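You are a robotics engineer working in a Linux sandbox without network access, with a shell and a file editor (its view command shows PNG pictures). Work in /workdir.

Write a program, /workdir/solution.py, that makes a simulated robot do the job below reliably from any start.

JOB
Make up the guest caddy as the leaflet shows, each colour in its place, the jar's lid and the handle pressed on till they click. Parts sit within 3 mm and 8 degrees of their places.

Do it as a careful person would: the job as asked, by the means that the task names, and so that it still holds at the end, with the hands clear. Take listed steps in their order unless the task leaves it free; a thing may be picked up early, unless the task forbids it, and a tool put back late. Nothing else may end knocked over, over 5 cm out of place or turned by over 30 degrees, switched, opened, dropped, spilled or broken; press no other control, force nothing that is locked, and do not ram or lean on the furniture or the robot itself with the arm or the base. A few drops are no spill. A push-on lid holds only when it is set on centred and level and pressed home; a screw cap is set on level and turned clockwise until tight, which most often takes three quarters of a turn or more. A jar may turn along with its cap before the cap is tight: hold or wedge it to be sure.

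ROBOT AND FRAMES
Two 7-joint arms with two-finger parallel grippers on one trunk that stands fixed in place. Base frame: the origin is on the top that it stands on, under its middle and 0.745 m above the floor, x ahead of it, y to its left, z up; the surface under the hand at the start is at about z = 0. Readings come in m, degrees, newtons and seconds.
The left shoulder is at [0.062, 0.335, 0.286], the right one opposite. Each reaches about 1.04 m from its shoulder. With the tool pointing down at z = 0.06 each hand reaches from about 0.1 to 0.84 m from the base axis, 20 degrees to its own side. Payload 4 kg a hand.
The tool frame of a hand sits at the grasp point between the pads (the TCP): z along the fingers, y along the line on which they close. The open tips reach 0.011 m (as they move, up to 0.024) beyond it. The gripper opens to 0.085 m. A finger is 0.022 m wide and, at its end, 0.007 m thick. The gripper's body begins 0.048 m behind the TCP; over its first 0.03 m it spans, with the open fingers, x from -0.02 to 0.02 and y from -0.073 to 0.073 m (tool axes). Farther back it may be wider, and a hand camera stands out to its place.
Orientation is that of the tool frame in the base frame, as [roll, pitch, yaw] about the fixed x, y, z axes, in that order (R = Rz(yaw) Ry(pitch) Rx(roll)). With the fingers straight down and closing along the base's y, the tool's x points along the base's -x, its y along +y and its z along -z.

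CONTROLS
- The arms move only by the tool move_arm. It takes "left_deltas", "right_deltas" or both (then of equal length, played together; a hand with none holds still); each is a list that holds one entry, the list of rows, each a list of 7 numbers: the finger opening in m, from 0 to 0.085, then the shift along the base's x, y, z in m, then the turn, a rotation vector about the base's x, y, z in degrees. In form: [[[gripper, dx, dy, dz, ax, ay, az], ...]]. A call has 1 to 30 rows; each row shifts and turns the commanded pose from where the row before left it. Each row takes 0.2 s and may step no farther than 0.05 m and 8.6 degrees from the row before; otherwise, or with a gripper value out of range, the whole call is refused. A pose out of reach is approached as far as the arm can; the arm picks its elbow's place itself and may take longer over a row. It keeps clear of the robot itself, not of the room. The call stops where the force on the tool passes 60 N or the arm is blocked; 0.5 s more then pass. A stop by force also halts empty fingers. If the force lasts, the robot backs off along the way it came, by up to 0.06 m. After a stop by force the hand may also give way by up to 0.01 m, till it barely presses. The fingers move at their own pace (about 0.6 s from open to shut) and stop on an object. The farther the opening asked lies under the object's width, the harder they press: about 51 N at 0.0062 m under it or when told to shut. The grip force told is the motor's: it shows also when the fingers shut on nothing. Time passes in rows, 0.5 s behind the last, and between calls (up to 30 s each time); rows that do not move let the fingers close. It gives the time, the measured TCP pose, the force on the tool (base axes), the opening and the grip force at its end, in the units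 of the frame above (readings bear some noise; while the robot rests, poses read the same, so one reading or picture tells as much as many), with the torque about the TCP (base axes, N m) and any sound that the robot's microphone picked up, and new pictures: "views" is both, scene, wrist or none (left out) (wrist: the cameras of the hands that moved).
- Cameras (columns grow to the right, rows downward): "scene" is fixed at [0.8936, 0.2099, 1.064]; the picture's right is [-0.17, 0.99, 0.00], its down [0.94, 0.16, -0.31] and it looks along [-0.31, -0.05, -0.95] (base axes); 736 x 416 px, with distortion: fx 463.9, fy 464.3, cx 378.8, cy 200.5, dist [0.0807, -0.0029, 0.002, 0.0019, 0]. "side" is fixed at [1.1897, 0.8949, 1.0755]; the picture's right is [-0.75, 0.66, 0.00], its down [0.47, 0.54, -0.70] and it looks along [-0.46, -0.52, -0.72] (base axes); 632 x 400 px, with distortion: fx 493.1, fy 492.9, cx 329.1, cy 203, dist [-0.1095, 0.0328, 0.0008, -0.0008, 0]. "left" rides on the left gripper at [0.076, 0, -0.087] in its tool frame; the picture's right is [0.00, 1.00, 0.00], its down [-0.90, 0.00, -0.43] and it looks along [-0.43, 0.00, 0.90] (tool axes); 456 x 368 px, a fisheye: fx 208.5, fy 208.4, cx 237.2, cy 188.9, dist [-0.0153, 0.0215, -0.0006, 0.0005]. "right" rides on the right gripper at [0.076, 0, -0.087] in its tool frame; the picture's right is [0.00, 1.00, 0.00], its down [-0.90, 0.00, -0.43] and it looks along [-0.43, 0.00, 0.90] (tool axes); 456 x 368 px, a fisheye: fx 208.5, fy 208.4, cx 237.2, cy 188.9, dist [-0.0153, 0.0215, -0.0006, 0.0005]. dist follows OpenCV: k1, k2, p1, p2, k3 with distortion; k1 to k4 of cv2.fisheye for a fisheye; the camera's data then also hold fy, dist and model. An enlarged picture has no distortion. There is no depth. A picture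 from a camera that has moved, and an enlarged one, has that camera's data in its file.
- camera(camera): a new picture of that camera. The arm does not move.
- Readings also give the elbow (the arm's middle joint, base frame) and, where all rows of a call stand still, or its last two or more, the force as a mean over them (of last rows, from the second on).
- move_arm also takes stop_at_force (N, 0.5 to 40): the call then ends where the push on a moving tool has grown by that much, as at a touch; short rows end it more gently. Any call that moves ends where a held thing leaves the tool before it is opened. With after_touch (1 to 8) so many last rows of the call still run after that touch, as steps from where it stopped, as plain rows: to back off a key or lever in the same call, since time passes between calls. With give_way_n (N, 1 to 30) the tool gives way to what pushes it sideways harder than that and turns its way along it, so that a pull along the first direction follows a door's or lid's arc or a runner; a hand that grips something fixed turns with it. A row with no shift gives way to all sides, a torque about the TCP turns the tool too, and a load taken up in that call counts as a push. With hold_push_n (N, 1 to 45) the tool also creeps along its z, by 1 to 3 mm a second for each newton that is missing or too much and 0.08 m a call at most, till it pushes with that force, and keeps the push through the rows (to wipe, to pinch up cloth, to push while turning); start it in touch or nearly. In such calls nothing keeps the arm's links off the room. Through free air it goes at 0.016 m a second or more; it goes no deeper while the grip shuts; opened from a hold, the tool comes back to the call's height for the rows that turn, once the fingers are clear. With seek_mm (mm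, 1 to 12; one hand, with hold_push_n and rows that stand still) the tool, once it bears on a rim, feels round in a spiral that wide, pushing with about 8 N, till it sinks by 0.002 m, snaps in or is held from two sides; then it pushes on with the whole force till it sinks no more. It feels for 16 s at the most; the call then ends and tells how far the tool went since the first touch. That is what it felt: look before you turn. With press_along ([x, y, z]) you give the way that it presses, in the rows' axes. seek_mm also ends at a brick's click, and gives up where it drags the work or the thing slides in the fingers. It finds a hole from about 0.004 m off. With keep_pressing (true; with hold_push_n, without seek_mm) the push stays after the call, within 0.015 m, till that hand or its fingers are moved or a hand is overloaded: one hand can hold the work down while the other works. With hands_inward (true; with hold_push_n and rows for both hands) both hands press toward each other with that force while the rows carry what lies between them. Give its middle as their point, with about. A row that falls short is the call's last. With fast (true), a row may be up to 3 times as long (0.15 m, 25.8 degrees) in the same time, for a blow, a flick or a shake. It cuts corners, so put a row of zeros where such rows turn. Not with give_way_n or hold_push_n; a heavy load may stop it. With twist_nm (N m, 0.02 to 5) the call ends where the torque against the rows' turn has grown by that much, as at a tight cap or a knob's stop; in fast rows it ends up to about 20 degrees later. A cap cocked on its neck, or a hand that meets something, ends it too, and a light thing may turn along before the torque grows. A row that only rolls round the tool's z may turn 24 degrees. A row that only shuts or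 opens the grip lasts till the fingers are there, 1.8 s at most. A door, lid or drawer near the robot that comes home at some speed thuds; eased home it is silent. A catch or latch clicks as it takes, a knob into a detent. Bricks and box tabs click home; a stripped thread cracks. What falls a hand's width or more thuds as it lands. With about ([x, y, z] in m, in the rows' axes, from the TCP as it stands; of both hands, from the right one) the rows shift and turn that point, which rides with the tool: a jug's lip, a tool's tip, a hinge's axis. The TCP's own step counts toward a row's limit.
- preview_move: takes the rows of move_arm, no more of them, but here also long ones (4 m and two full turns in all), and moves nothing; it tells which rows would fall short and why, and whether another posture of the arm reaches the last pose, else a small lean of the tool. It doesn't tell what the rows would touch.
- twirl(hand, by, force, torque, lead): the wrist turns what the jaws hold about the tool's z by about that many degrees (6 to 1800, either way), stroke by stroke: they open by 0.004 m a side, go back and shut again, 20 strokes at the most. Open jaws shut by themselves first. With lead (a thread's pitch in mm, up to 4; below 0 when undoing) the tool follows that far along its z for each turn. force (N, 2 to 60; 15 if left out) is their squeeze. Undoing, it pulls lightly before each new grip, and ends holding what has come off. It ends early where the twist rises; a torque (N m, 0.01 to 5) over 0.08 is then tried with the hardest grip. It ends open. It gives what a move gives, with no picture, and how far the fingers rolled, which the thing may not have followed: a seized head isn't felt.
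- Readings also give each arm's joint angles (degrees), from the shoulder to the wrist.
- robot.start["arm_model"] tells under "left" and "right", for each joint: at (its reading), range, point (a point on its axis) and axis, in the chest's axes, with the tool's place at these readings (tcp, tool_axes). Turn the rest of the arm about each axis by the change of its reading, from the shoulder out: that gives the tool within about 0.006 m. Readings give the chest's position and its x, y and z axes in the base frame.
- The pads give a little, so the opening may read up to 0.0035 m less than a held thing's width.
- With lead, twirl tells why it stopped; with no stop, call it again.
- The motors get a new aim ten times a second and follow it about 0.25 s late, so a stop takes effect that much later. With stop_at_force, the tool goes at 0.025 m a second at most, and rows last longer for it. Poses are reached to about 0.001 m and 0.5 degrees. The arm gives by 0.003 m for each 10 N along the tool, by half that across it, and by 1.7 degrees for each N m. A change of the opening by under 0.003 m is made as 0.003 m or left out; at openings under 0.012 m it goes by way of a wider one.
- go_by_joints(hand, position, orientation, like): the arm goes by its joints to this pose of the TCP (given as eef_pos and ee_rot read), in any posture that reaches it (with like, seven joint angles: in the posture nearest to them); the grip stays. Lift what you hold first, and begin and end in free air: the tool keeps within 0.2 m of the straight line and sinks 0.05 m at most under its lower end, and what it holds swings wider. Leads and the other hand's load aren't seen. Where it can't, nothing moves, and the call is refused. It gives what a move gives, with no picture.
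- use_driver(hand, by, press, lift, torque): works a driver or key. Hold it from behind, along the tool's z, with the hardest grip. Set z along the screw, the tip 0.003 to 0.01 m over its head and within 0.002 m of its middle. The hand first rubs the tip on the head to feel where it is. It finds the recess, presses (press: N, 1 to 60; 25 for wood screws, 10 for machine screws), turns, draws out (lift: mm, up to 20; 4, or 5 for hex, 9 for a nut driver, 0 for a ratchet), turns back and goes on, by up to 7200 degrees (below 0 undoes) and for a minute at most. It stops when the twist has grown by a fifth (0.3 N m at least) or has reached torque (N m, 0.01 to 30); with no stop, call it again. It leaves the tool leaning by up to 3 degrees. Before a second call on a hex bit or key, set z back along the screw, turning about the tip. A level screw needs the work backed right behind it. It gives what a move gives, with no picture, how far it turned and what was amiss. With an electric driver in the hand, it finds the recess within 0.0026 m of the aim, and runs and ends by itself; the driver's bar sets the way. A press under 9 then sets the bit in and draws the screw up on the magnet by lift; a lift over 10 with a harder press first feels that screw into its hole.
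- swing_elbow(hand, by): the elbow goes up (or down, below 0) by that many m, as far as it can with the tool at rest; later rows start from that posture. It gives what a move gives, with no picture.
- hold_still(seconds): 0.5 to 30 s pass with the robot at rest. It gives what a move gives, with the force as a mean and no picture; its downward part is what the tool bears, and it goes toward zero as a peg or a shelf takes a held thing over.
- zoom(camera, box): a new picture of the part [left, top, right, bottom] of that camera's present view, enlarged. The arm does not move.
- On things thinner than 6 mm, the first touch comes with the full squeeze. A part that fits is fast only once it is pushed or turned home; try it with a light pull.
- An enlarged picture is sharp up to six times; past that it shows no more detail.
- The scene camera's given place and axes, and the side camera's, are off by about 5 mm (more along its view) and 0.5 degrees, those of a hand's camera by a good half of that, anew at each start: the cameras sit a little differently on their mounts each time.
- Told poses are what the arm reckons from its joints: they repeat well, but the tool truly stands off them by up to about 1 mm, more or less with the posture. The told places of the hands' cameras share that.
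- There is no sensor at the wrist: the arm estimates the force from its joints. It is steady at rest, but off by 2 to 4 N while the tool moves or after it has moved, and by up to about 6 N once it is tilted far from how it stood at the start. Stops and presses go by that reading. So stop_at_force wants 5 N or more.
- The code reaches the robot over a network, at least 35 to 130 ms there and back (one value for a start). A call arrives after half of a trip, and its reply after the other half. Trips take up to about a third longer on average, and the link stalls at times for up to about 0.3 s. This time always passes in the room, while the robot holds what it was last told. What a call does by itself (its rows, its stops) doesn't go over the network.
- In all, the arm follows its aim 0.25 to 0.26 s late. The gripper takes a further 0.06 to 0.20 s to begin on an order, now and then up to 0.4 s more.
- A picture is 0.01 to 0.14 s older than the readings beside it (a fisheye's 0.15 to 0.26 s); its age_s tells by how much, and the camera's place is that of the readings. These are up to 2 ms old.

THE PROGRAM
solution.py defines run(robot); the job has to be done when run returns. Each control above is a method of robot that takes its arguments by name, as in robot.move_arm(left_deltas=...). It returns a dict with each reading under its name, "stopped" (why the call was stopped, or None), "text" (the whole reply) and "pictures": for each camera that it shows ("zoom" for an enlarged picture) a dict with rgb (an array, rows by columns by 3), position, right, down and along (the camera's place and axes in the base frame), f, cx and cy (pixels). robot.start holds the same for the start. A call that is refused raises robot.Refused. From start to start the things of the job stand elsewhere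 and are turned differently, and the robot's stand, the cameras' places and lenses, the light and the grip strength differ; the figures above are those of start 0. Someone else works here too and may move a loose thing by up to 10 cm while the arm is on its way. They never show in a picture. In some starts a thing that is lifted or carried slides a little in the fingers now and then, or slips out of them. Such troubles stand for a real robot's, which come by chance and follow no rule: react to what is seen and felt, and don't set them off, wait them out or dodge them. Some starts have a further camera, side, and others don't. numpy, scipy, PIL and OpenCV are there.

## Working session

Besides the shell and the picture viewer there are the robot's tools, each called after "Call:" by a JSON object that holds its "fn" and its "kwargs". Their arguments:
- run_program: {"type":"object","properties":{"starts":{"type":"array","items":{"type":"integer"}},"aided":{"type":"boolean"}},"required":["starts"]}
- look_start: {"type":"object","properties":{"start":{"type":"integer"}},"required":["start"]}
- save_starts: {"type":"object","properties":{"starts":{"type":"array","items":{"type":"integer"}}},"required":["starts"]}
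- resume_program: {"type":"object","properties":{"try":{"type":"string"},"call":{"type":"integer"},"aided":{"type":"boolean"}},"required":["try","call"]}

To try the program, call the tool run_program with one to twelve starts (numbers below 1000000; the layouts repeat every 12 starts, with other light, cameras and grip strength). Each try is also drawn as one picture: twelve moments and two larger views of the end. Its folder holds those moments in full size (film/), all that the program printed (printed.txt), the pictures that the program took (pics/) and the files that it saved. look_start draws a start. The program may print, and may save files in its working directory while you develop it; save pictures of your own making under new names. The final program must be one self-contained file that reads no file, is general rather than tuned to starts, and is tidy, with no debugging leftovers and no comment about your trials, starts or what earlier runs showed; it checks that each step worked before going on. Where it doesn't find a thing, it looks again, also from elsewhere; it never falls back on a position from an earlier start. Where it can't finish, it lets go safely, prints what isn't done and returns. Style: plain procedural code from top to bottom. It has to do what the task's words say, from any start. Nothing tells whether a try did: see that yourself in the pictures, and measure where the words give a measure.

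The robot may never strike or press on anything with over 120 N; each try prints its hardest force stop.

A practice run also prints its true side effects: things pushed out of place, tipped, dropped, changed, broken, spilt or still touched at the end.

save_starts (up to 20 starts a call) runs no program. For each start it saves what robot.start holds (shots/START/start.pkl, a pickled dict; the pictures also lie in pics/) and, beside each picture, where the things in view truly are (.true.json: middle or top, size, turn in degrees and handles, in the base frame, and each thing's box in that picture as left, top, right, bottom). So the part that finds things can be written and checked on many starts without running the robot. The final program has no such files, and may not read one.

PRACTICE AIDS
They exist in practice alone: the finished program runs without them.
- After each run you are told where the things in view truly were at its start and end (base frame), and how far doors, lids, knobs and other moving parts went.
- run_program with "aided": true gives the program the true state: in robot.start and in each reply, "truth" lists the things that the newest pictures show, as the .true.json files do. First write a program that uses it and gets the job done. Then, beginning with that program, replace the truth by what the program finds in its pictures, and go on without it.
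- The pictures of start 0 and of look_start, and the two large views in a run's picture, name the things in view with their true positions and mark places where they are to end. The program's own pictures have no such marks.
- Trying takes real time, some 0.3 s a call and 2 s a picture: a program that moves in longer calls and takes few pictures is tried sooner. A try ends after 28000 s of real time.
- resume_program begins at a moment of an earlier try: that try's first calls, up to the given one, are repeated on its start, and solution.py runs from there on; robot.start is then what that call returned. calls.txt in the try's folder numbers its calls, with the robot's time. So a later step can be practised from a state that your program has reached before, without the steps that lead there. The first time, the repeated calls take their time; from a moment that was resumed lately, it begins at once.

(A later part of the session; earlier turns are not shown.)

```bash
cd /workdir; cat src/30_motion* src/50_job*
```

```text
# ---------------------------------------------------------------- moving

SLIDE = 0.016


def tool_pose(hand):
    pose = np.eye(4)
    pose[:3, :3] = Rotation.from_euler("xyz", state.now[hand + "_ee_rot"], degrees=True).as_matrix()
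    pose[:3, 3] = state.now[hand + "_eef_pos"]
    return pose


def other_hand(hand):
    return HANDS[hand == "left"]


def width_of(hand):
    return float(np.clip(state.now[hand + "_width"], 0, OPEN))


def step_between(start, end):
    return np.r_[end[:3, 3] - start[:3, 3], turn_between(start, end)]


def stepped(pose, step):
    """The pose shifted by step[:3] and turned in its place by step[3:] (degrees), in base axes."""
    pose = pose.copy()
    pose[:3, :3] = Rotation.from_rotvec(step[3:], degrees=True).as_matrix() @ pose[:3, :3]
    pose[:3, 3] += step[:3]
    return pose


def send(hand, steps, **options):
    """One call of the arm, with the opening that the hand was last given. Returns why it stopped."""
    rows = [[float(state.opening[hand]), *map(float, step)] for step in steps]
    ask("move_arm", **{hand + "_deltas": [rows]}, views="none", **options)
    return state.now["stopped"]


def wrist_of(pose):
    return carry(pose, (0, 0, -HAND_LENGTH))


def high_elbow(hand, pose):
    """The highest place that the elbow can have with the tool at that pose."""
    axis = wrist_of(pose) - SHOULDER[hand]
    length = np.linalg.norm(axis)
    axis, along = axis / length, (UPPER_ARM ** 2 - FOREARM ** 2 + length ** 2) / (2 * length)
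    up = UP - axis[2] * axis
    return SHOULDER[hand] + along * axis + np.sqrt(max(UPPER_ARM ** 2 - along ** 2, 0)) * up / np.linalg.norm(up)


def lift_elbow(hand):
    """Swings the elbow back up when it has sagged to the side, where the arm could brush the leaflet."""
    elbow, axis = state.now[hand + "_elbow"] - SHOULDER[hand], wrist_of(tool_pose(hand)) - SHOULDER[hand]
    axis /= np.linalg.norm(axis)
    out = elbow - (elbow @ axis) * axis
    sag = np.linalg.norm(out) * np.hypot(*axis[:2]) - out[2]
    if sag > 0.012:
        ask("swing_elbow", hand=hand, by=float(sag))


def spaced(poses):
    """The steps from pose to pose, cut to what the arm takes in one row."""
    steps = []
    for step in map(step_between, poses, poses[1:]):
        count = int(max(np.linalg.norm(step[:3]) / 0.035, np.linalg.norm(step[3:]) / 7)) + 1
        steps += [step / count] * count
    return steps


def follow(hand, poses):
    """Moves the tool through free air, straight from pose to pose. Returns why it stopped, if it did."""
    path = list(accumulate(spaced([tool_pose(hand), *poses]), stepped, initial=tool_pose(hand)))
    for leg in np.array_split(path[1:], len(path) // 18 + 1):
        if send(hand, spaced([tool_pose(hand), *leg])):
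            return state.now["stopped"]
        lift_elbow(hand)
    return None


def settle(hand, goal, within=0.25):
    """Brings the tool exactly to a pose in free air, to within so many mm.

    The arm skips steps under a millimetre or half a degree, so it goes out and comes back.
    """
    detour = np.array([3 * MM, 3 * MM, 5 * MM, 1.5, 1.5, 1.5])
    for _ in range(5):
        miss = step_between(tool_pose(hand), goal)
        if np.abs(miss[:3] * (1, 1, 0.5)).max() < within * MM and np.abs(miss[3:]).max() < within / 2:
            return
        path = [tool_pose(hand), stepped(goal, detour), raised(goal, detour[2]), raised(goal, detour[2] / 2), goal, goal]
        if send(hand, spaced(path)):
            return


def creep(hand, shift, force):
    """Goes by that shift, slowly at both ends, or till it meets that force. Returns why it stopped, if it did."""
    depth = np.linalg.norm(shift)
    shares = np.ones(int(np.clip(depth / (2.2 * MM), 1, 26)))
    shares[8:-4] += max(0, depth / (2.2 * MM) - len(shares)) / max(1, len(shares) - 12)
    return send(hand, np.outer(shares / shares.sum(), np.r_[shift, 0, 0, 0]), stop_at_force=force)


def draw(hand, shift):
    """Goes by that shift at an easy pace, as out of a hole."""
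    count = int(np.linalg.norm(shift) / 0.008) + 1
    return send(hand, np.tile(np.r_[shift, 0, 0, 0] / count, (count, 1)))


def pause(hand):
    send(hand, np.zeros((2, 6)))


def set_opening(hand, opening):
    state.opening[hand] = float(np.clip(opening, 0, OPEN))
    pause(hand)


def bearing(hand, point):
    return np.degrees(np.arctan2(*(point[:2] - SHOULDER[hand][:2])[::-1]))


def wrist_turn(hand, pose):
    """The tool's heading from the arm's line, from -360 to 0; the wrist's stop lies at both ends."""
    return (yaw_of(pose) - bearing(hand, wrist_of(pose))) % 360 - 360


def stretch(hand, pose):
    return np.linalg.norm(wrist_of(pose) - SHOULDER[hand])


def reaches(hand, pose):
    """Whether the arm gets there with its elbow up and its wrist's joints clear of their stops."""
    if not 0.3 < stretch(hand, pose) < ARM_REACH:
        return False
    x, y, z = (wrist_of(pose) - high_elbow(hand, pose)) @ pose[:3, :3] / FOREARM
    return -0.38 < z < 0.97 and abs(np.arctan2(y, x)) < 160 * DEG


def leaflet_gap(hand, pose):
    """How near the middle line of the arm comes to the leaflet."""
    joints = carry(inverse(state.tray), [SHOULDER[hand], high_elbow(hand, pose), wrist_of(pose)])
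    return LEAFLET.query(np.linspace(joints[:2], joints[1:], 15))[0].min()


def top_points(shape, pose, spacing=3 * MM):
    """Points all over the upward faces of a model."""
    found = []
    for piece in filter(extent, shape):
        middle, half = extent(piece)
        k = np.abs(pose[2, :3]).argmax()
        spans = [np.linspace(-h, h, int(2 * h / spacing) + 2) for h in half]
        spans[k] = half[k] * np.sign(pose[2, k])
        points = np.stack(np.meshgrid(*spans), -1).reshape(-1, 3)
        if piece[0] in ("rod", "drum") and piece[4] == k:
            flat = np.arange(3) != k
            points[:, flat] *= piece[2] / np.maximum(np.linalg.norm(points[:, flat], axis=1), piece[2])[:, None]
        found.append(middle + points)
    return carry(pose, np.vstack(found))


def frame_points(shape):
    """Points along the edges of the boxes round a model's pieces."""
    boxes = [("box", *extent(piece)) for piece in shape if extent(piece)]
    return outline(boxes, None, 0.012)[0]


def standing_models(without=None):
    """Model and pose of the tray and of every part that has been found and is not in a hand."""
    parts = [p for p in state.parts if p.pose is not None and p is not without and not p.hand]
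    return [(SHAPES["tray"], state.tray)] + [(SHAPES[p.kind], p.pose) for p in parts]


def load_of(hand):
    return next((part for part in state.parts if part.hand == hand), None)


def obstacles(without=None):
    """Points on top of all that the working hand has to keep clear of, the other hand with a load included."""
    models = standing_models(without) + [(STANDS["tray"], state.tray)]
    models += [(STANDS[part.kind], part.stand) for part in state.parts if part.stand is not None]
    for part in state.parts:
        if part.hand not in (None, state.working):
            models.append((gripper_shape(part.width), part.pose @ inverse(part.in_hand)))
            models += [(SHAPES[part.kind], part.pose)] * (part is not without)
    leaflet = [carry(state.tray, LEAFLET.data - (back, 0, 0)) for back in (0, 0.05, 0.1)]
    return np.vstack([top_points(*model) for model in models] + leaflet)


def route(hand, goal, grounds):
    """Poses from here to the goal, high enough for the hand and its load, which may slide, to clear the ground."""
    start, load = tool_pose(hand), load_of(hand)
    body = frame_points(gripper_shape(state.opening[hand]))
    if load:
        carried = carry(load.in_hand, frame_points(SHAPES[load.kind]))
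        body = np.vstack([body, carried, carried - SLIDE * start[2, :3]])
    roll = state.now[hand + "_joint angles"][6]
    turn, told_turn = wrist_turn(hand, start), -180 - roll if hand == "left" else roll - 180
    turn += 360 * round((told_turn - turn) / 360)
    spin = bearing(hand, wrist_of(goal)) + wrist_turn(hand, goal) - bearing(hand, wrist_of(start)) - turn
    rest = step_between(stepped(start, np.r_[0, 0, 0, 0, 0, spin]), goal)
    count = int(max(np.linalg.norm(rest[:2]) / 0.025, abs(spin) / 6, np.linalg.norm(rest[3:]) / 4)) + 2
    poses = [stepped(stepped(stepped(start, np.r_[0, 0, 0, 0, 0, spin]), rest * share),
                     np.r_[0, 0, 0, 0, 0, spin * (share - 1)]) for share in np.linspace(0, 1, count)]
    heights = []
    for pose in poses:
        points = carry(pose, body)
        cells = np.clip((points[:, :2] / 0.005 + 250).astype(int), 0, 499)
        heights.append(pose[2, 3] + (grounds[cells[:, 0], cells[:, 1]] - points[:, 2]).max() + 0.015)
    heights[0], heights[-1] = max(heights[0], start[2, 3]), max(heights[-1], goal[2, 3])
    heights = np.minimum(np.maximum.accumulate(heights), np.maximum.accumulate(heights[::-1])[::-1])
    return [raised(pose, height - pose[2, 3]) for pose, height in zip(poses, heights)] + [goal]


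def ground_map():
    """Heights of all that stands on the table, in cells of 5 mm, spread by a safe margin."""
    grounds = np.full((500, 500), state.least_height, np.float32)
    points = obstacles()
    cells = np.clip((points[:, :2] / 0.005 + 250).astype(int), 0, 499)
    np.maximum.at(grounds, tuple(cells.T), points[:, 2])
    return cv2.dilate(grounds, cv2.getStructuringElement(cv2.MORPH_ELLIPSE, (11, 11)))


def parking_pose(hand):
    side = np.sign(SHOULDER[hand][1])
    return pointing_down(0.38, side * 0.6, 0.36, side * 40 - 90)


def unwind(hand):
    """Lifts the hand high and parks it by the arm's joints, so that the arm has its plain posture whatever it had."""
    start, park = tool_pose(hand), raised(parking_pose(hand), 0.08)
    plain = [-40, 15, 0, 65, 0, 100, -90 * float(np.sign(SHOULDER[hand][1]))]
    for share in (0, 0.5, 1):
        follow(hand, [frame(*(park - start)[:3, 3] * (share, share, 1)) @ start])
        with suppress(state.robot.Refused):
            return ask("go_by_joints", hand=hand, position=park[:3, 3].tolist(), like=plain,
                       orientation=Rotation.from_matrix(park[:3, :3]).as_euler("xyz", degrees=True).tolist())


def at_pose(hand, goal, within):
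    """Whether the tool is at a pose, to within so many mm and degrees."""
    return np.abs(step_between(tool_pose(hand), goal) / (MM, MM, MM, 1, 1, 1)).max() < within


def travel(hand, goal):
    """Goes to the goal over all that is in the way, and higher after a stop. Ends early if the load is lost."""
    for extra in (0, 0.04, 0.08):
        stop = follow(hand, route(hand, goal, ground_map() + extra))
        note('   at', hand, np.abs(step_between(tool_pose(hand), goal) / (MM, MM, MM, 1, 1, 1)).max(), state.now[hand + "_joint angles"])
        if not stop and not extra and not at_pose(hand, goal, 12):
            unwind(hand)
        elif not stop or "left the tool" in stop:
            return
    raise Stuck("the arm is blocked")


def use(hand):
    """Makes this the working hand and gets the other one out of its way, unless that holds a part out to it."""
    if state.working not in (None, hand) and not load_of(state.working):
        travel(state.working, parking_pose(state.working))
    state.working = hand


def viewing_pose(hand, point, height, turn, ahead=0.03):
    """A pose from which the hand's camera sees the point, with the wrist turned that far."""
    pose = pointing_down(*point[:2], height, bearing(hand, point) + turn)
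    pose = pose @ frame(-ahead)
    away = pose[:2, 3] - SHOULDER[hand][:2]
    limit = np.sqrt((ARM_REACH - 0.003) ** 2 - (height + HAND_LENGTH - SHOULDER[hand][2]) ** 2)
    pose[:2, 3] = SHOULDER[hand][:2] + away * np.clip(np.linalg.norm(away), 0.3, limit) / np.linalg.norm(away)
    return pose


# ---------------------------------------------------------------- truing the cameras on the tray

def see_tray(camera):
    """The tray's pose as a camera sees it, how well the model fits, and the view.

    One edge of a wall is easily taken for the other, so the fit is also tried a wall's thickness aside.
    """
    shape = SHAPES["tray"]
    view = look_at(camera, box_round(shape, state.tray, 0.03))
    pose = fit(shape, state.tray, [view], (28, 28, 12, 1, 1, 5))[0]
    fits = [fit(shape, pose @ frame(x, y), [view], (5, 5, 5, 0.6, 0.6, 1)) for x, y in product((0, -0.009, 0.009), repeat=2)]
    return (*max(fits, key=lambda found: found[1]), view)


def true_hand_camera(hand):
    """Finds how the camera sits on the hand, and the tray's place, from looks at four headings."""
    shape = SHAPES["tray"]
    marks = np.array([(x, y, 0.03) for x in (-0.07, 0, 0.07) for y in (-0.13, 0, 0.13)])
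    fits = []
    for turn, along in ((-45, 0.05), (-135, -0.05), (-225, 0.05), (-315, -0.05)):
        travel(hand, viewing_pose(hand, carry(state.tray, (0, along, 0)), 0.21, turn))
        pause(hand)
        fits.append(see_tray(hand))
        if fits[-1][1] > SEEN:
            state.tray = frame(*fits[-1][0][:2, 3], MAT_Z, yaw_of(fits[-1][0]))
    views = [view for _, _, view in fits]
    for doubt in ((4, 4, 3, 0.6, 0.6, 0.8), (2, 2, 2, 0.5, 0.5, 0.5), (1, 1, 1, 0.3, 0.3, 0.3)):
        least = max(SEEN, max(support for _, support, _ in fits) - 0.13)
        sights = [(view, project(view.lens, view.pose, carry(pose, marks))) for pose, support, view in fits if support > least]
        if len(sights) < 3:
            return False

        def misses(guess):
            points = carry(state.tray @ frame(guess[6], guess[7], 0, guess[8]), marks)
            pixels = [project(view.lens, view.told @ twist(guess[:6]), points) - seen for view, seen in sights]
            return np.r_[np.ravel(pixels), guess[:3] / (5 * MM), guess[3:6] / (0.5 * DEG)]

        guess = least_squares(misses, np.zeros(9), loss="soft_l1", f_scale=0.5).x
        state.mount[hand], state.tray = twist(guess[:6]), state.tray @ frame(guess[6], guess[7], 0, guess[8])
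        for view in views:
            view.pose = view.told @ state.mount[hand]
        fits = [(*fit(shape, state.tray, [view], doubt), view) for view in views]
    for view in views:
        note_mat_colour(view)
    note('trued', hand, guess[:3] / MM, guess[3:6] / DEG, np.abs(misses(np.r_[guess[:6], 0, 0, 0])).max(), [round(f[1], 2) for f in fits])
    return np.abs(guess[3:6]).max() < 1.3 * DEG


def true_fixed_camera(camera):
    seen, support, view = see_tray(camera)
    if support > SEEN:
        view.pose = state.tray @ inverse(seen) @ view.pose
        state.mount[camera] = inverse(view.told) @ view.pose
        note_mat_colour(view)
    return support > SEEN


# ---------------------------------------------------------------- taking and putting

# How far the jaws are told to close under a part's width (mm); cartons and soap bear less.
SQUEEZE = {"carton": 1.45, "soap": 2, "bottle": 3.5}
# How far above its place a part's underside is when it is just clear of what takes it (mm).
ENTRY = {"long divider": 26, "short divider": 34, "bottle block": 34, "brush block": 34, "dish": 34, "bottle": 44,
< truncated lines 339-371 >
...  state.opening[hand] = plan.opening
    travel(hand, backed(planned, over + 0.035))
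    pause(hand)
    moved = not part.hand and notice_moves(part)
    if not look_closely(part, (6, 6, 3, 1.5, 1.5, 25 if part.kind == "brush" else 4), (25, 25, 4, 3, 3, 20)):
        return False
    if part.stand is not None and np.linalg.norm((part.pose - part.stand)[:3, 3]) < 0.006 and tilt_of(part.pose) < 3:
        part.stand = frame(*part.pose[:2, 3], MAT_Z, yaw_of(part.pose))
    grasp = part.pose @ plan.grasp
    if moved or np.abs(step_between(planned, grasp) / (4 * MM, 4 * MM, 4 * MM, 4, 4, 4)).max() > 1:
        return False
    follow(hand, [backed(grasp, over + 0.008)])
    settle(hand, backed(grasp, over + 0.008), 0.4)
    stop = creep(hand, grasp[:3, 3] - tool_pose(hand)[:3, 3], 7)
    miss = step_between(np.eye(4), inverse(grasp) @ tool_pose(hand))
    if stop and miss[2] < -2 * MM or not close_on(hand, part, plan.width):
        set_opening(hand, plan.opening)
        draw(hand, -(over + 0.02) * grasp[:3, 2])
        part.sure = False
        return False
    part.hand, part.width = hand, plan.width
    part.in_hand = inverse(plan.grasp @ stepped(np.eye(4), miss * (1, 0, 1, 0, 1, 0)))
    part.pose = tool_pose(hand) @ part.in_hand
    return True


def still_held(part):
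    """Whether the hand still has the part; if not, it is taken to lie somewhere under the hand."""
    if part.hand and not feels(part.hand, part):
        part.pose, part.hand, part.sure = tool_pose(part.hand) @ part.in_hand, None, False
        note('LOST', part.name, step_between(np.eye(4), inverse(state.tray) @ part.pose) / (MM, MM, MM, 1, 1, 1))
    return part.hand is not None


def let_go(part, slide=0.0):
    """Opens the jaws, draws the hand off the part and measures where that has come to stand."""
    hand, tool = part.hand, tool_pose(part.hand)
    part.pose, part.hand = raised(tool @ part.in_hand, -slide), None
    set_opening(hand, release_opening(part.width))
    draw(hand, -(overhang(part, tool, part.width) + slide + 0.03) * tool[:3, 2])
    pause(hand)
    look_after(part, (1.2, 1.2, 1.2, 1, 1, 1), (4, 4, 8, 3, 3, 4))


def put(plan):
    """Brings the held part over the plan's goal, lines it up by sight and lowers it. It stays in the hand if that fails."""
    hand, part, goal, final = plan.hand, plan.part, plan.goal, plan.purpose == "place"
    turn = inverse(goal_of(part)) @ goal
    entry = ENTRY[part.kind] * MM if final else 0.03 if part.stand is not None else 0.008
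    travel(hand, raised(goal @ inverse(part.in_hand), entry + 0.022))
    for attempt in range(3):
        pause(hand)
        if not still_held(part) or measure_in_hand(part) > 14:
            return
        if final:
            measure_hosts(part)
            goal = (np.eye(4) if attempt else centring(part)) @ goal_of(part) @ turn
        tool = goal @ inverse(part.in_hand)
        slide = plan.slide and max(0, (goal @ plan.grasp - tool)[2, 3] + plan.slide)
        beyond = 8 * MM if part.kind == "handle" else max(0, 1.8 * MM - slide) - slide
        settle(hand, raised(tool, entry + 0.008), 0.25 if entry > 0.01 or final else 0.8)
        creep(hand, -UP * (tool_pose(hand)[2, 3] - tool[2, 3] + beyond), 7 if final else 5)
        short = tool_pose(hand)[2, 3] - tool[2, 3] - slide
        if final and "divider" in part.kind and 0.8 * MM < short < 16.3 * MM:
            note('put', part.name, 'short', short / MM)
            creep(hand, -UP * (short + 5 * MM), 16)
            short = np.clip(tool_pose(hand)[2, 3] - tool[2, 3], -MM, 0)
        note('put', part.name, 'short', short / MM, 'slide', slide / MM, 'off', step_between(tool, tool_pose(hand)) / (MM, MM, MM, 1, 1, 1), state.now[hand + '_force'])
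        if not still_held(part):
            return
        if -6 * MM < short < (9 if part.kind in CLICKS or attempt or not final else 5) * MM:
            return let_go(part, slide)
        draw(hand, UP * (entry + 0.015 - slide - short))


def put_aside(part):
    """Gets the held part out of the hand: upright on a rest if it can, else as it hangs, down onto free mat."""
    hand = part.hand
    for _ in range(2):
        way = SimpleNamespace(part=part, pose=tool_pose(hand) @ part.in_hand, hand=hand, grasp=inverse(part.in_hand),
                              width=part.width, rank=0, taking=10)
        plan = first_plan(rest_plan([way], rest) for rest in rests(part))
        if plan:
            put(plan)
        if not part.hand:
            return
    tools = [pointing_down(*spot_[:2, 3], 0.16, bearing(hand, spot_[:3, 3]) - 180) for spot_ in free_spots(part)]
    tools = [tool for tool in tools if reaches(hand, tool)]
    if tools:
        travel(hand, tools[0])
    creep(hand, -UP * min(0.3, tool_pose(hand)[2, 3] - MAT_Z - tip_of(part.width) - 2 * MM), 5)
    let_go(part)


def hand_over(part, inward):
    """Holds the part out upright for the other hand, which takes it from above. Returns that hand's plan, or None."""
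    giver, taker = part.hand, other_hand(part.hand)
    pause(giver)
    measure_in_hand(part)
    way = offering_way(giver, part, inverse(part.in_hand), inward)
    if not way:
        return None
    travel(giver, way[0])
    follow(giver, way[1:])
    pause(giver)
    for _ in range(4):
        if not still_held(part):
            break
        measure_in_hand(part)
        part.pose = tool_pose(giver) @ part.in_hand
        use(taker)
        plan = taking_over_plan(part)
        note('plan over', plan and (plan.purpose, plan.merit, plan.grasp[:3, 3]))
        if plan and grip(plan):
            set_opening(giver, width_of(giver) + 0.02)
            draw(giver, -0.05 * way[-1][:3, 2])
            backs = np.linspace((0, 0.1, 0), (0, 0.2, 0.06), len(way)) * (1, np.sign(SHOULDER[giver][1]), 1)
            follow(giver, [frame(*back) @ pose for back, pose in zip(backs, way[::-1])])
            state.working = giver
            use(taker)
            return plan
    if state.working == taker:
        travel(taker, parking_pose(taker))
    state.working = giver
    follow(giver, way[::-1])
    return None


def carry_out(plan):
    """Takes the plan's part and puts it where the plan says. The hand is empty afterward."""
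    part = plan.part
    if not grip(plan):
        return
    state.clicks = 0
    draw(plan.hand, 0.04 * UP)
    if still_held(part) and plan.purpose == "offer":
        plan = hand_over(part, plan.inward)
    if still_held(part) and plan:
        put(plan)
    if still_held(part):
        put_aside(part)


def press_home(part):
    """Presses on the part's middle with shut fingers, harder and harder, till it clicks or bottoms out.

    The arm yields outward as it pushes, so each step takes that back, and it leaves the way it came.
    Returns how far above its place the part was felt to stand at the end.
    """
    hand = state.working
    height = sum(bounds(SHAPES[part.kind]))[2]
    top = carry(part.pose, (0, 0, height))
    tool = pointing_down(*top[:2], top[2] + tip_of(0), yaw_of(tool_pose(hand)))
    state.opening[hand] = 0
    follow(hand, [raised(tool, 0.03)])
    pause(hand)
    settle(hand, raised(tool, 0.008), 0.5)
    idle = np.array(state.now[hand + "_force"])
    creep(hand, -0.012 * UP, 5)
    outward = np.array([np.cos(bearing(hand, top) * DEG), np.sin(bearing(hand, top) * DEG)])
    steps = []
    while len(steps) < 22:
        force = state.now[hand + "_force"] - idle
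        note('press', force, step_between(tool, tool_pose(hand)) / (MM, MM, MM, 1, 1, 1), state.clicks)
        if force[2] > (30 if part.kind not in CLICKS else 8 if state.clicks else 52):
            break
        back = top[:2] - tool_pose(hand)[:2, 3] + 0.15 * MM * force[:2] - 0.8 * MM * outward
        steps.append(np.r_[np.clip(back, -2.5 * MM, 2.5 * MM), -2.2 * MM, 0, 0, 0])
        if send(hand, [steps[-1], np.zeros(6)]):
            break
    proud = carry(tool_pose(hand), (0, 0, tip_of(0)))[2] - height - goal_of(part)[2, 3]
    note('felt proud', proud / MM)
    send(hand, [-step for step in steps[::-1]] + [np.r_[0.005 * UP, 0, 0, 0]] * 5)
    set_opening(hand, OPEN)
    look_after(part, (3, 3, 4, 2, 2, 1), (3, 3, 16, 4, 4, 1))
    return proud


def seat(part):
    """Presses home a part that sits at its place and needs it. Returns whether the part is now as it should be."""
    if part.kind in CLICKS:
        if in_place(part, 8):
            press_home(part)
            return state.clicks > 0
        return False
    if "divider" in part.kind:
        return in_place(part, 2) or in_place(part, 16) and press_home(part) < 1.5 * MM and in_place(part, 8)
    return in_place(part, 5)


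def do_step(part):
    """Puts one part in its place; where it takes that, by way of a rest or after clearing a neighbour."""
    for _ in range(TRIES):
        for other in state.parts:
            if not other.sure or other is part and part.pose is None:
                find_again(other)
        if part.pose is None:
            raise Stuck(f"the {part.name} was not found")
        if not seat(part):
            plan = own_plan(part) or clearing_plan(part)
            if not plan:
                raise Stuck(f"there is no way to take the {part.name}")
            note('plan', plan.part.name, plan.purpose, plan.hand, plan.width, plan.opening, plan.merit)
            carry_out(plan)
            continue
        goal = goal_of(part)
        askew = 0 if part.kind in ROUND else (yaw_of(part.pose) - yaw_of(goal) + 90) % 180 - 90
        note('PLACE', part.name, True, step_between(goal, part.pose)[:3] / MM, 'in tray', (inverse(state.tray) @ part.pose)[:3, 3] / MM)
        part.pose = frame(*part.pose[:2, 3], goal[2, 3], yaw_of(goal) + askew)
        part.done = part.sure = True
        return
    raise Stuck(f"the {part.name} does not go into its place")


# ---------------------------------------------------------------- the job

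def list_parts():
    """The parts in the leaflet's order, each with its place in the tray or in the part that takes it."""
    parts = {}
    for name, kind, colour, host, x, y, z, yaw in (
            ("long divider", "long divider", "pine", None, 0, 0, FLOOR, 0),
            ("left short divider", "short divider", "pine", None, 0, -33, FLOOR, 90),
            ("right short divider", "short divider", "pine", None, 0, 33, FLOOR, 90),
            ("left bottle block", "bottle block", "brown", None, -33.5, -78.5, FLOOR, 0),
            ("right bottle block", "bottle block", "brown", None, -33.5, 78.5, FLOOR, 0),
            ("toothbrush block", "brush block", "slate", None, -33.5, 0, FLOOR, 0),
            ("soap dish", "dish", "white", None, 33.5, -78.5, FLOOR, 0),
            ("green bottle", "bottle", "green", "left bottle block", 0, -20.55, 0, 0),
            ("yellow bottle", "bottle", "yellow", "left bottle block", 0, 20.55, 0, 0),
            ("blue bottle", "bottle", "blue", "right bottle block", 0, -20.55, 0, 0),
            ("pink bottle", "bottle", "pink", "right bottle block", 0, 20.55, 0, 0),
            ("teal toothbrush", "brush", "teal", "toothbrush block", 0, -15, 0, 0),
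            ("red toothbrush", "brush", "red", "toothbrush block", 0, 15, 0, 0),
            ("jar", "jar", "speckled", None, 33.5, 0, FLOOR, 0),
            ("soap", "soap", "lavender", "soap dish", 0, 0, 38, 0),
            ("jar's lid", "lid", "bamboo", "jar", 0, 0, 52.3, 0),
            ("orange carton", "carton", "orange", None, 33.5, 57.8, FLOOR, 0),
            ("white carton", "carton", "white", None, 33.5, 99.2, FLOOR, 0),
            ("handle", "handle", "bamboo", None, 0, 0, 8, 0)):
        parts[name] = SimpleNamespace(name=name, kind=kind, colour=colour, host=parts.get(host), pose=None, stand=None,
                                      hand=None, sure=True, done=False, place=frame(x * MM, y * MM, z * MM, yaw))
    return list(parts.values())


def begin(robot):
    state.robot, state.now, state.working, state.clicks = robot, dict(robot.start), None, 0
    state.opening = {hand: OPEN for hand in HANDS}
    state.mount = {camera: np.eye(4) for camera in robot.start["pictures"]}
    state.seat = {hand: inverse(tool_pose(hand)) @ told_pose(robot.start["pictures"][hand]) for hand in HANDS}
    state.mat_tints, state.least_height = {}, 0.16
    state.parts = list_parts()


def survey():
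    """Parks the hands, finds the tray, trues the cameras on it and finds the parts."""
    for hand in HANDS:
        unwind(hand)
    state.tray = spot_tray(look("scene"))[0]
    seen = see_tray("scene")[0]
    state.tray = frame(*seen[:2, 3], MAT_Z, yaw_of(seen))
    for hand in HANDS[::-1]:
        use(hand)
        if not any(true_hand_camera(hand) for _ in range(3)):
            raise Stuck("the tray was not found")
    use(None)
    if not any(true_fixed_camera("scene") for _ in range(3)):
        raise Stuck("the scene camera does not show the tray")
    views = far_views(*TABLE)
    for part in state.parts[-1:] + state.parts[:-1]:
        mark, pose = search(part, views, *TABLE)
        part.pose = pose if mark > SEEN else None
        note('found', part.name, mark, part.pose is not None and (inverse(state.tray) @ part.pose)[:3, 3] / MM)
    for part in state.parts:
        if part.pose is None:
            find_again(part)
    for kind in ("short divider", "bottle block"):
        first, second = [part for part in state.parts if part.kind == kind]
        if first.pose is not None and second.pose is not None and (inverse(state.tray) @ (first.pose - second.pose))[1, 3] > 0:
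            first.pose, second.pose = second.pose, first.pose
    for part in state.parts:
        if part.kind in STANDS and part.pose is not None and tilt_of(part.pose) < 10:
            part.stand = frame(*part.pose[:2, 3], MAT_Z, yaw_of(part.pose))
    state.least_height = MAT_Z + 0.02


def look_over():
    """Looks again at the parts that a knock could have shifted in their places, and marks those to be done again."""
    for part in state.parts:
        if part.done and part.kind in ("brush", "soap", "carton"):
            if not look_closely(part, (2, 2, 2, 2, 2, 3), (6, 6, 6, 8, 8, 20)):
                find_again(part)
            part.done = in_place(part, 5, 3.2)
            note('over', part.name, part.done)


def run(robot):
    begin(robot)
    try:
        survey()
        for part in state.parts[:-1]:
            do_step(part)
        use(placing_hand(state.parts[-1]))
        view_from_above(state.tray[:3, 3], 0.15, -180, 0.03)
        look_over()
        for part in state.parts:
            if not part.done:
                do_step(part)
    except (Stuck, robot.Refused) as trouble:
        print("Stopped:", trouble)
        print("Not done:", ", ".join(part.name for part in state.parts if not part.done))
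    for part in filter(None, map(load_of, HANDS)):
        with suppress(Stuck, robot.Refused):
            use(part.hand)
            put_aside(part)
    with suppress(Stuck, robot.Refused):
        use(None)
```

```bash
cd /workdir; sed -n 1,45p src/50_job.py; cat src/45_look.py
```

```text
# ---------------------------------------------------------------- taking and putting

# How far the jaws are told to close under a part's width (mm); cartons and soap bear less.
SQUEEZE = {"carton": 1.45, "soap": 2, "bottle": 3.5}
# How far above its place a part's underside is when it is just clear of what takes it (mm).
ENTRY = {"long divider": 26, "short divider": 34, "bottle block": 34, "brush block": 34, "dish": 34, "bottle": 44,
         "brush": 44, "jar": 44, "lid": 8, "soap": 6, "carton": 70, "handle": 28}
CLICKS = ("lid", "handle")
TRIES = 14


def overhang(part, tool, opening):
    """How far the part reaches up between the fingers, from their tips."""
    return tip_of(opening) - carry(inverse(tool) @ part.pose, frame_points(SHAPES[part.kind]))[:, 2].min()


def feels(hand, part):
    return width_of(hand) > 2.5 * MM and state.now[hand + "_finger_force"] > (0.8 if part.kind == "carton" else 3)


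def close_on(hand, part, width):
    """Shuts the jaws on the part. A carton is only just squeezed, and more only if it is not felt."""
    for more in np.arange(0, 3.1, 0.5) if part.kind == "carton" else [0]:
        if more:
            set_opening(hand, width + 4 * MM)
        set_opening(hand, width - (SQUEEZE.get(part.kind, 7) + more) * MM)
        note('grip', width_of(hand) / MM, state.now[hand + '_finger_force'])
        if feels(hand, part):
            return -4.5 * MM < width_of(hand) - width < 1.5 * MM
    return False


def grip(plan):
    """Measures the part from close by and shuts the jaws on it. Returns whether the hand has it."""
    hand, part = plan.hand, plan.part
    use(hand)
    planned = part.pose @ plan.grasp
    over = overhang(part, planned, plan.width)
    state.opening[hand] = plan.opening
    travel(hand, backed(planned, over + 0.035))
    pause(hand)
    moved = not part.hand and notice_moves(part)
    if not look_closely(part, (6, 6, 3, 1.5, 1.5, 25 if part.kind == "brush" else 4), (25, 25, 4, 3, 3, 20)):


# ---------------------------------------------------------------- keeping track of the parts

def look_closely(part, *doubts):
    """Measures a part with the working hand's camera. Returns whether it is about where it was thought."""
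    mark, pose = examine(part, part.pose, state.working, *doubts)
    part.pose, part.sure = (pose, True) if mark > SEEN else (part.pose, False)
    return part.sure


def view_from_above(point, radius, turn, ahead):
    """Takes the working hand over a point and gives its camera's view of what lies round it."""
    hand = state.working
    state.opening[hand] = OPEN
    travel(hand, viewing_pose(hand, point, 0.12 + 0.7 * radius, turn, ahead))
    pause(hand)
    return look_at(hand, np.r_[point[:2], 0.04] + CORNERS * (radius, radius, 0.02))


def look_after(part, *doubts):
    """Measures a part that the hand has just left. It looks across a divider, whose height and slope don't show edge on."""
    hand, point = state.working, middle_of(part)
    if "divider" not in part.kind or tilt_of(part.pose) > 30:
        return look_closely(part, *doubts)
    turns = (yaw_of(part.pose) - bearing(hand, point) + 90) % 180 - np.array([450, 270, 90])
    turn = min(turns[(turns > -325) & (turns < -35)], key=lambda turn: abs(turn - wrist_turn(hand, tool_pose(hand))))
    travel(hand, viewing_pose(hand, point, 0.11, turn, 0))
    pause(hand)
    view = look_at(hand, box_round(SHAPES[part.kind], part.pose, 0.016))
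    sunk = raised(part.pose, ground_under(point) - lowest(SHAPES[part.kind], part.pose))
    mark, pose = best_of(judge(part, pose, [view], doubt) for pose in (part.pose, sunk)
                         for doubt in ((1.5, 1.5, 2, 1, 1, 1), (4, 4, 12, 7, 7, 2)))
    part.pose, part.sure = (pose, True) if mark > SEEN else (part.pose, False)
    return part.sure


def look_round(part, point):
    """Searches for the part near a point: from above, and unless it plainly stands there, from three sides.

    Returns a mark and the likeliest pose.
    """
    distance = {hand: np.linalg.norm(point - SHOULDER[hand]) - 0.15 * (hand == state.working) for hand in HANDS}
    use(min(HANDS, key=distance.get))
    hand, middle = state.working, carry(inverse(state.tray), point)[:2]
    turn = np.clip(wrist_turn(hand, tool_pose(hand)), -320, -40)
    view = view_from_above(point, 0.13, turn, 0.045)
    guesses = [pose for pose in (part.stand, goal_of(part)) if pose is not None]
    best = best_of(examine(part, pose, hand, (4, 4, 4, 3, 3, 20 if part.kind == "brush" else 4))
                   for pose in guesses if np.linalg.norm(pose[:2, 3] - point[:2]) < 0.05)
    if best[0] < SURE:
        best = best_of([best, search(part, [view], middle - 0.13, middle + 0.13)])
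    if best[0] > SURE and tilt_of(best[1]) < 10:
        return best
    shape, findings = SHAPES[part.kind], []
    centre = frame(*bounds(shape)[0])
    point = point if best[0] < SEEN or np.linalg.norm((best[1] @ centre)[:2, 3] - point[:2]) < 0.04 else ((best[1] @ centre)[:3, 3] + point) / 2
    turns = sorted((-60, -180, -300), reverse=turn > -180)
    views = [view_from_above(point, 0.06 + bounds(shape)[1].max(), turn, -0.015) for turn in turns]
    dump('round', part, views, point, best)
    for rough in mould(part, views, point) + ([best[1]] if best[0] > 0.4 else []):
        mark, pose = judge(part, rough, views, (7, 7, 9, 12, 12, 12))
        flips = [pose @ centre @ turned(axis, 180) @ inverse(centre) for axis in range(3) if mark > 0.45]
        findings += [judge(part, flip, views, (3, 3, 3, 4, 4, 4)) for flip in [pose] + flips]
    return best_of((mark + rightness(part, pose, views), pose) for mark, pose in findings)


def find_again(part):
    """Looks for a part that is not where it was: nearby first, then all over, from one camera after another."""
    mark, pose = (0.0, None) if part.pose is None else look_round(part, middle_of(part))
    if mark < 0.7:
        use(None)
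        far_mark, far_pose = search(part, far_views(*TABLE), *TABLE)
        if far_mark > SURE and tilt_of(far_pose) < 10:
            mark, pose = far_mark, far_pose
        elif far_mark > 0.45:
            mark, pose = best_of([(mark, pose), look_round(part, carry(far_pose, bounds(SHAPES[part.kind])[0]))])
    for x, y in ((x, y) for y in (0.36, 0.18, 0, -0.18, -0.36) for x in (-0.09, 0.08)):
        if mark < SEEN:
            mark, pose = look_round(part, carry(state.tray, (x, y, 0)))
    part.pose, part.sure = pose if mark > SEEN else None, True
    note('find_again', part.name, mark, part.pose is not None and step_between(np.eye(4), inverse(state.tray) @ part.pose) / (MM, MM, MM, 1, 1, 1))


def notice_moves(without):
    """Follows up the loose parts that someone has moved. Returns whether there were any."""
    hand, moved = state.working, False
    cameras = [far_views(*TABLE), [look(hand)]]
    for part in state.parts:
        if part is without or part.done or part.pose is None or part.stand is not None:
            continue
        corners = box_round(SHAPES[part.kind], part.pose, -0.004)
        seeing = [views for views in cameras if np.any([in_sight(view, corners) for view in views], 0).mean() > 0.7]
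        if not seeing or any(judge(part, part.pose, views, (4, 4, 2, 0, 0, 3))[0] > 0.7 for views in seeing):
            continue
        middle = carry(inverse(state.tray), middle_of(part))[:2]
        mark, pose = best_of(search(part, views, middle - 0.12, middle + 0.12, [np.eye(4)]) for views in cameras)
        note('  doubted', part.name, mark, pose is not None and step_between(part.pose, pose) / (MM, MM, MM, 1, 1, 1))
        if mark > 0.72 and np.abs(box_round(SHAPES[part.kind], pose, 0).mean(0) - corners.mean(0)).max() > 0.005:
            part.pose, moved = pose, True
    return moved


def measure_in_hand(part):
    """Measures how the part sits between the pads, where it may have slid or swung. Returns by how many degrees."""
    hand, shape = part.hand, SHAPES[part.kind]
    tool = tool_pose(hand)
    pivot, cover, before = tool @ frame(z=tip_of(part.width) - 0.009), models_near(tool, part), tool @ part.in_hand
    view, roll = look_at(hand, box_round(shape, before, 0.012)), 1.8
    if part.kind == "handle":
        pivot[:3, 3], roll = carry(before, (0, 0, BAR * MM)), 7
    pose, support = fit(shape, before, [view], (3, 2, 3, roll, 3, 1.5), pivot, cover)
    if support < 0.88:
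        slid = fit(shape, before, [view], (3, 2, 20, roll, 6, 1.5), pivot, cover)
        pose, support = slid if slid[1] > support + 0.08 else (pose, support)
    if support < 0.7:
        view = look_at(hand, pivot[:3, 3] + CORNERS * bounds(shape)[1].max() * 1.3)
        for swing in (0, -22, 22, -45, 45, -68, 68, -90, 90):
            swung = fit(shape, pivot @ turned(1, swing) @ inverse(pivot) @ before, [view], (8, 2, 20, 2, 14, 2), pivot, cover)
            pose, support = swung if swung[1] > max(support + 0.1, 0.76) else (pose, support)
    if support > SEEN:
        part.in_hand = inverse(tool) @ pose
    return np.linalg.norm(turn_between(before, tool @ part.in_hand))


def measure_hosts(part):
    """Measures the tray, and the part that takes this one, with the camera of the hand that brings it."""
    hand, host, shape = part.hand, part.host, SHAPES["tray"]
    load = SHAPES[part.kind], tool_pose(hand) @ part.in_hand
    view = look_at(hand, box_round(shape, state.tray, 0.004))
    pose, support = fit(shape, state.tray, [view], (3.5, 3.5, 1.5, 0.3, 0.3, 0.7), cover=standing_models()[1:] + [load])
    state.tray = pose if support > SEEN else state.tray
    if host:
        shape, cover = SHAPES[host.kind], standing_models(host) + [load]
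        view = look_at(hand, box_round(shape, host.pose, 0.004))
        fits = [fit(shape, guess, [view], (3.5, 3.5, 1.5, 0.3, 0.3, 1.5), cover=cover) for guess in (host.pose, goal_of(host))]
        pose, support = max(fits, key=lambda found: found[1])
        host.pose = pose if support > SEEN else host.pose


def centring(part):
    """A small shift of the aim, by which a part that goes into a loose block nudges that toward its cell's middle."""
    if not part.host or part.kind == "lid":
        return np.eye(4)
    return frame(*np.clip((goal_of(part.host) - part.host.pose)[:2, 3], -0.8 * MM, 0.8 * MM))


def in_place(part, proud, aside=2.6):
    """Whether the part was seen at its place, standing at most so many mm too high and to the side."""
    if part.pose is None or part.hand or not part.sure:
        return False
    middle = frame(*bounds(SHAPES[part.kind])[0])
    misses = [step_between(goal_of(part) @ turn @ middle, part.pose @ middle) for turn in symmetries(part.kind)]
    return any(np.abs(miss[:2]).max() < aside * MM and -3 * MM < miss[2] < proud * MM
               and np.linalg.norm(miss[3:]) < (9 if part.kind in ROUND else 6) for miss in misses)
```

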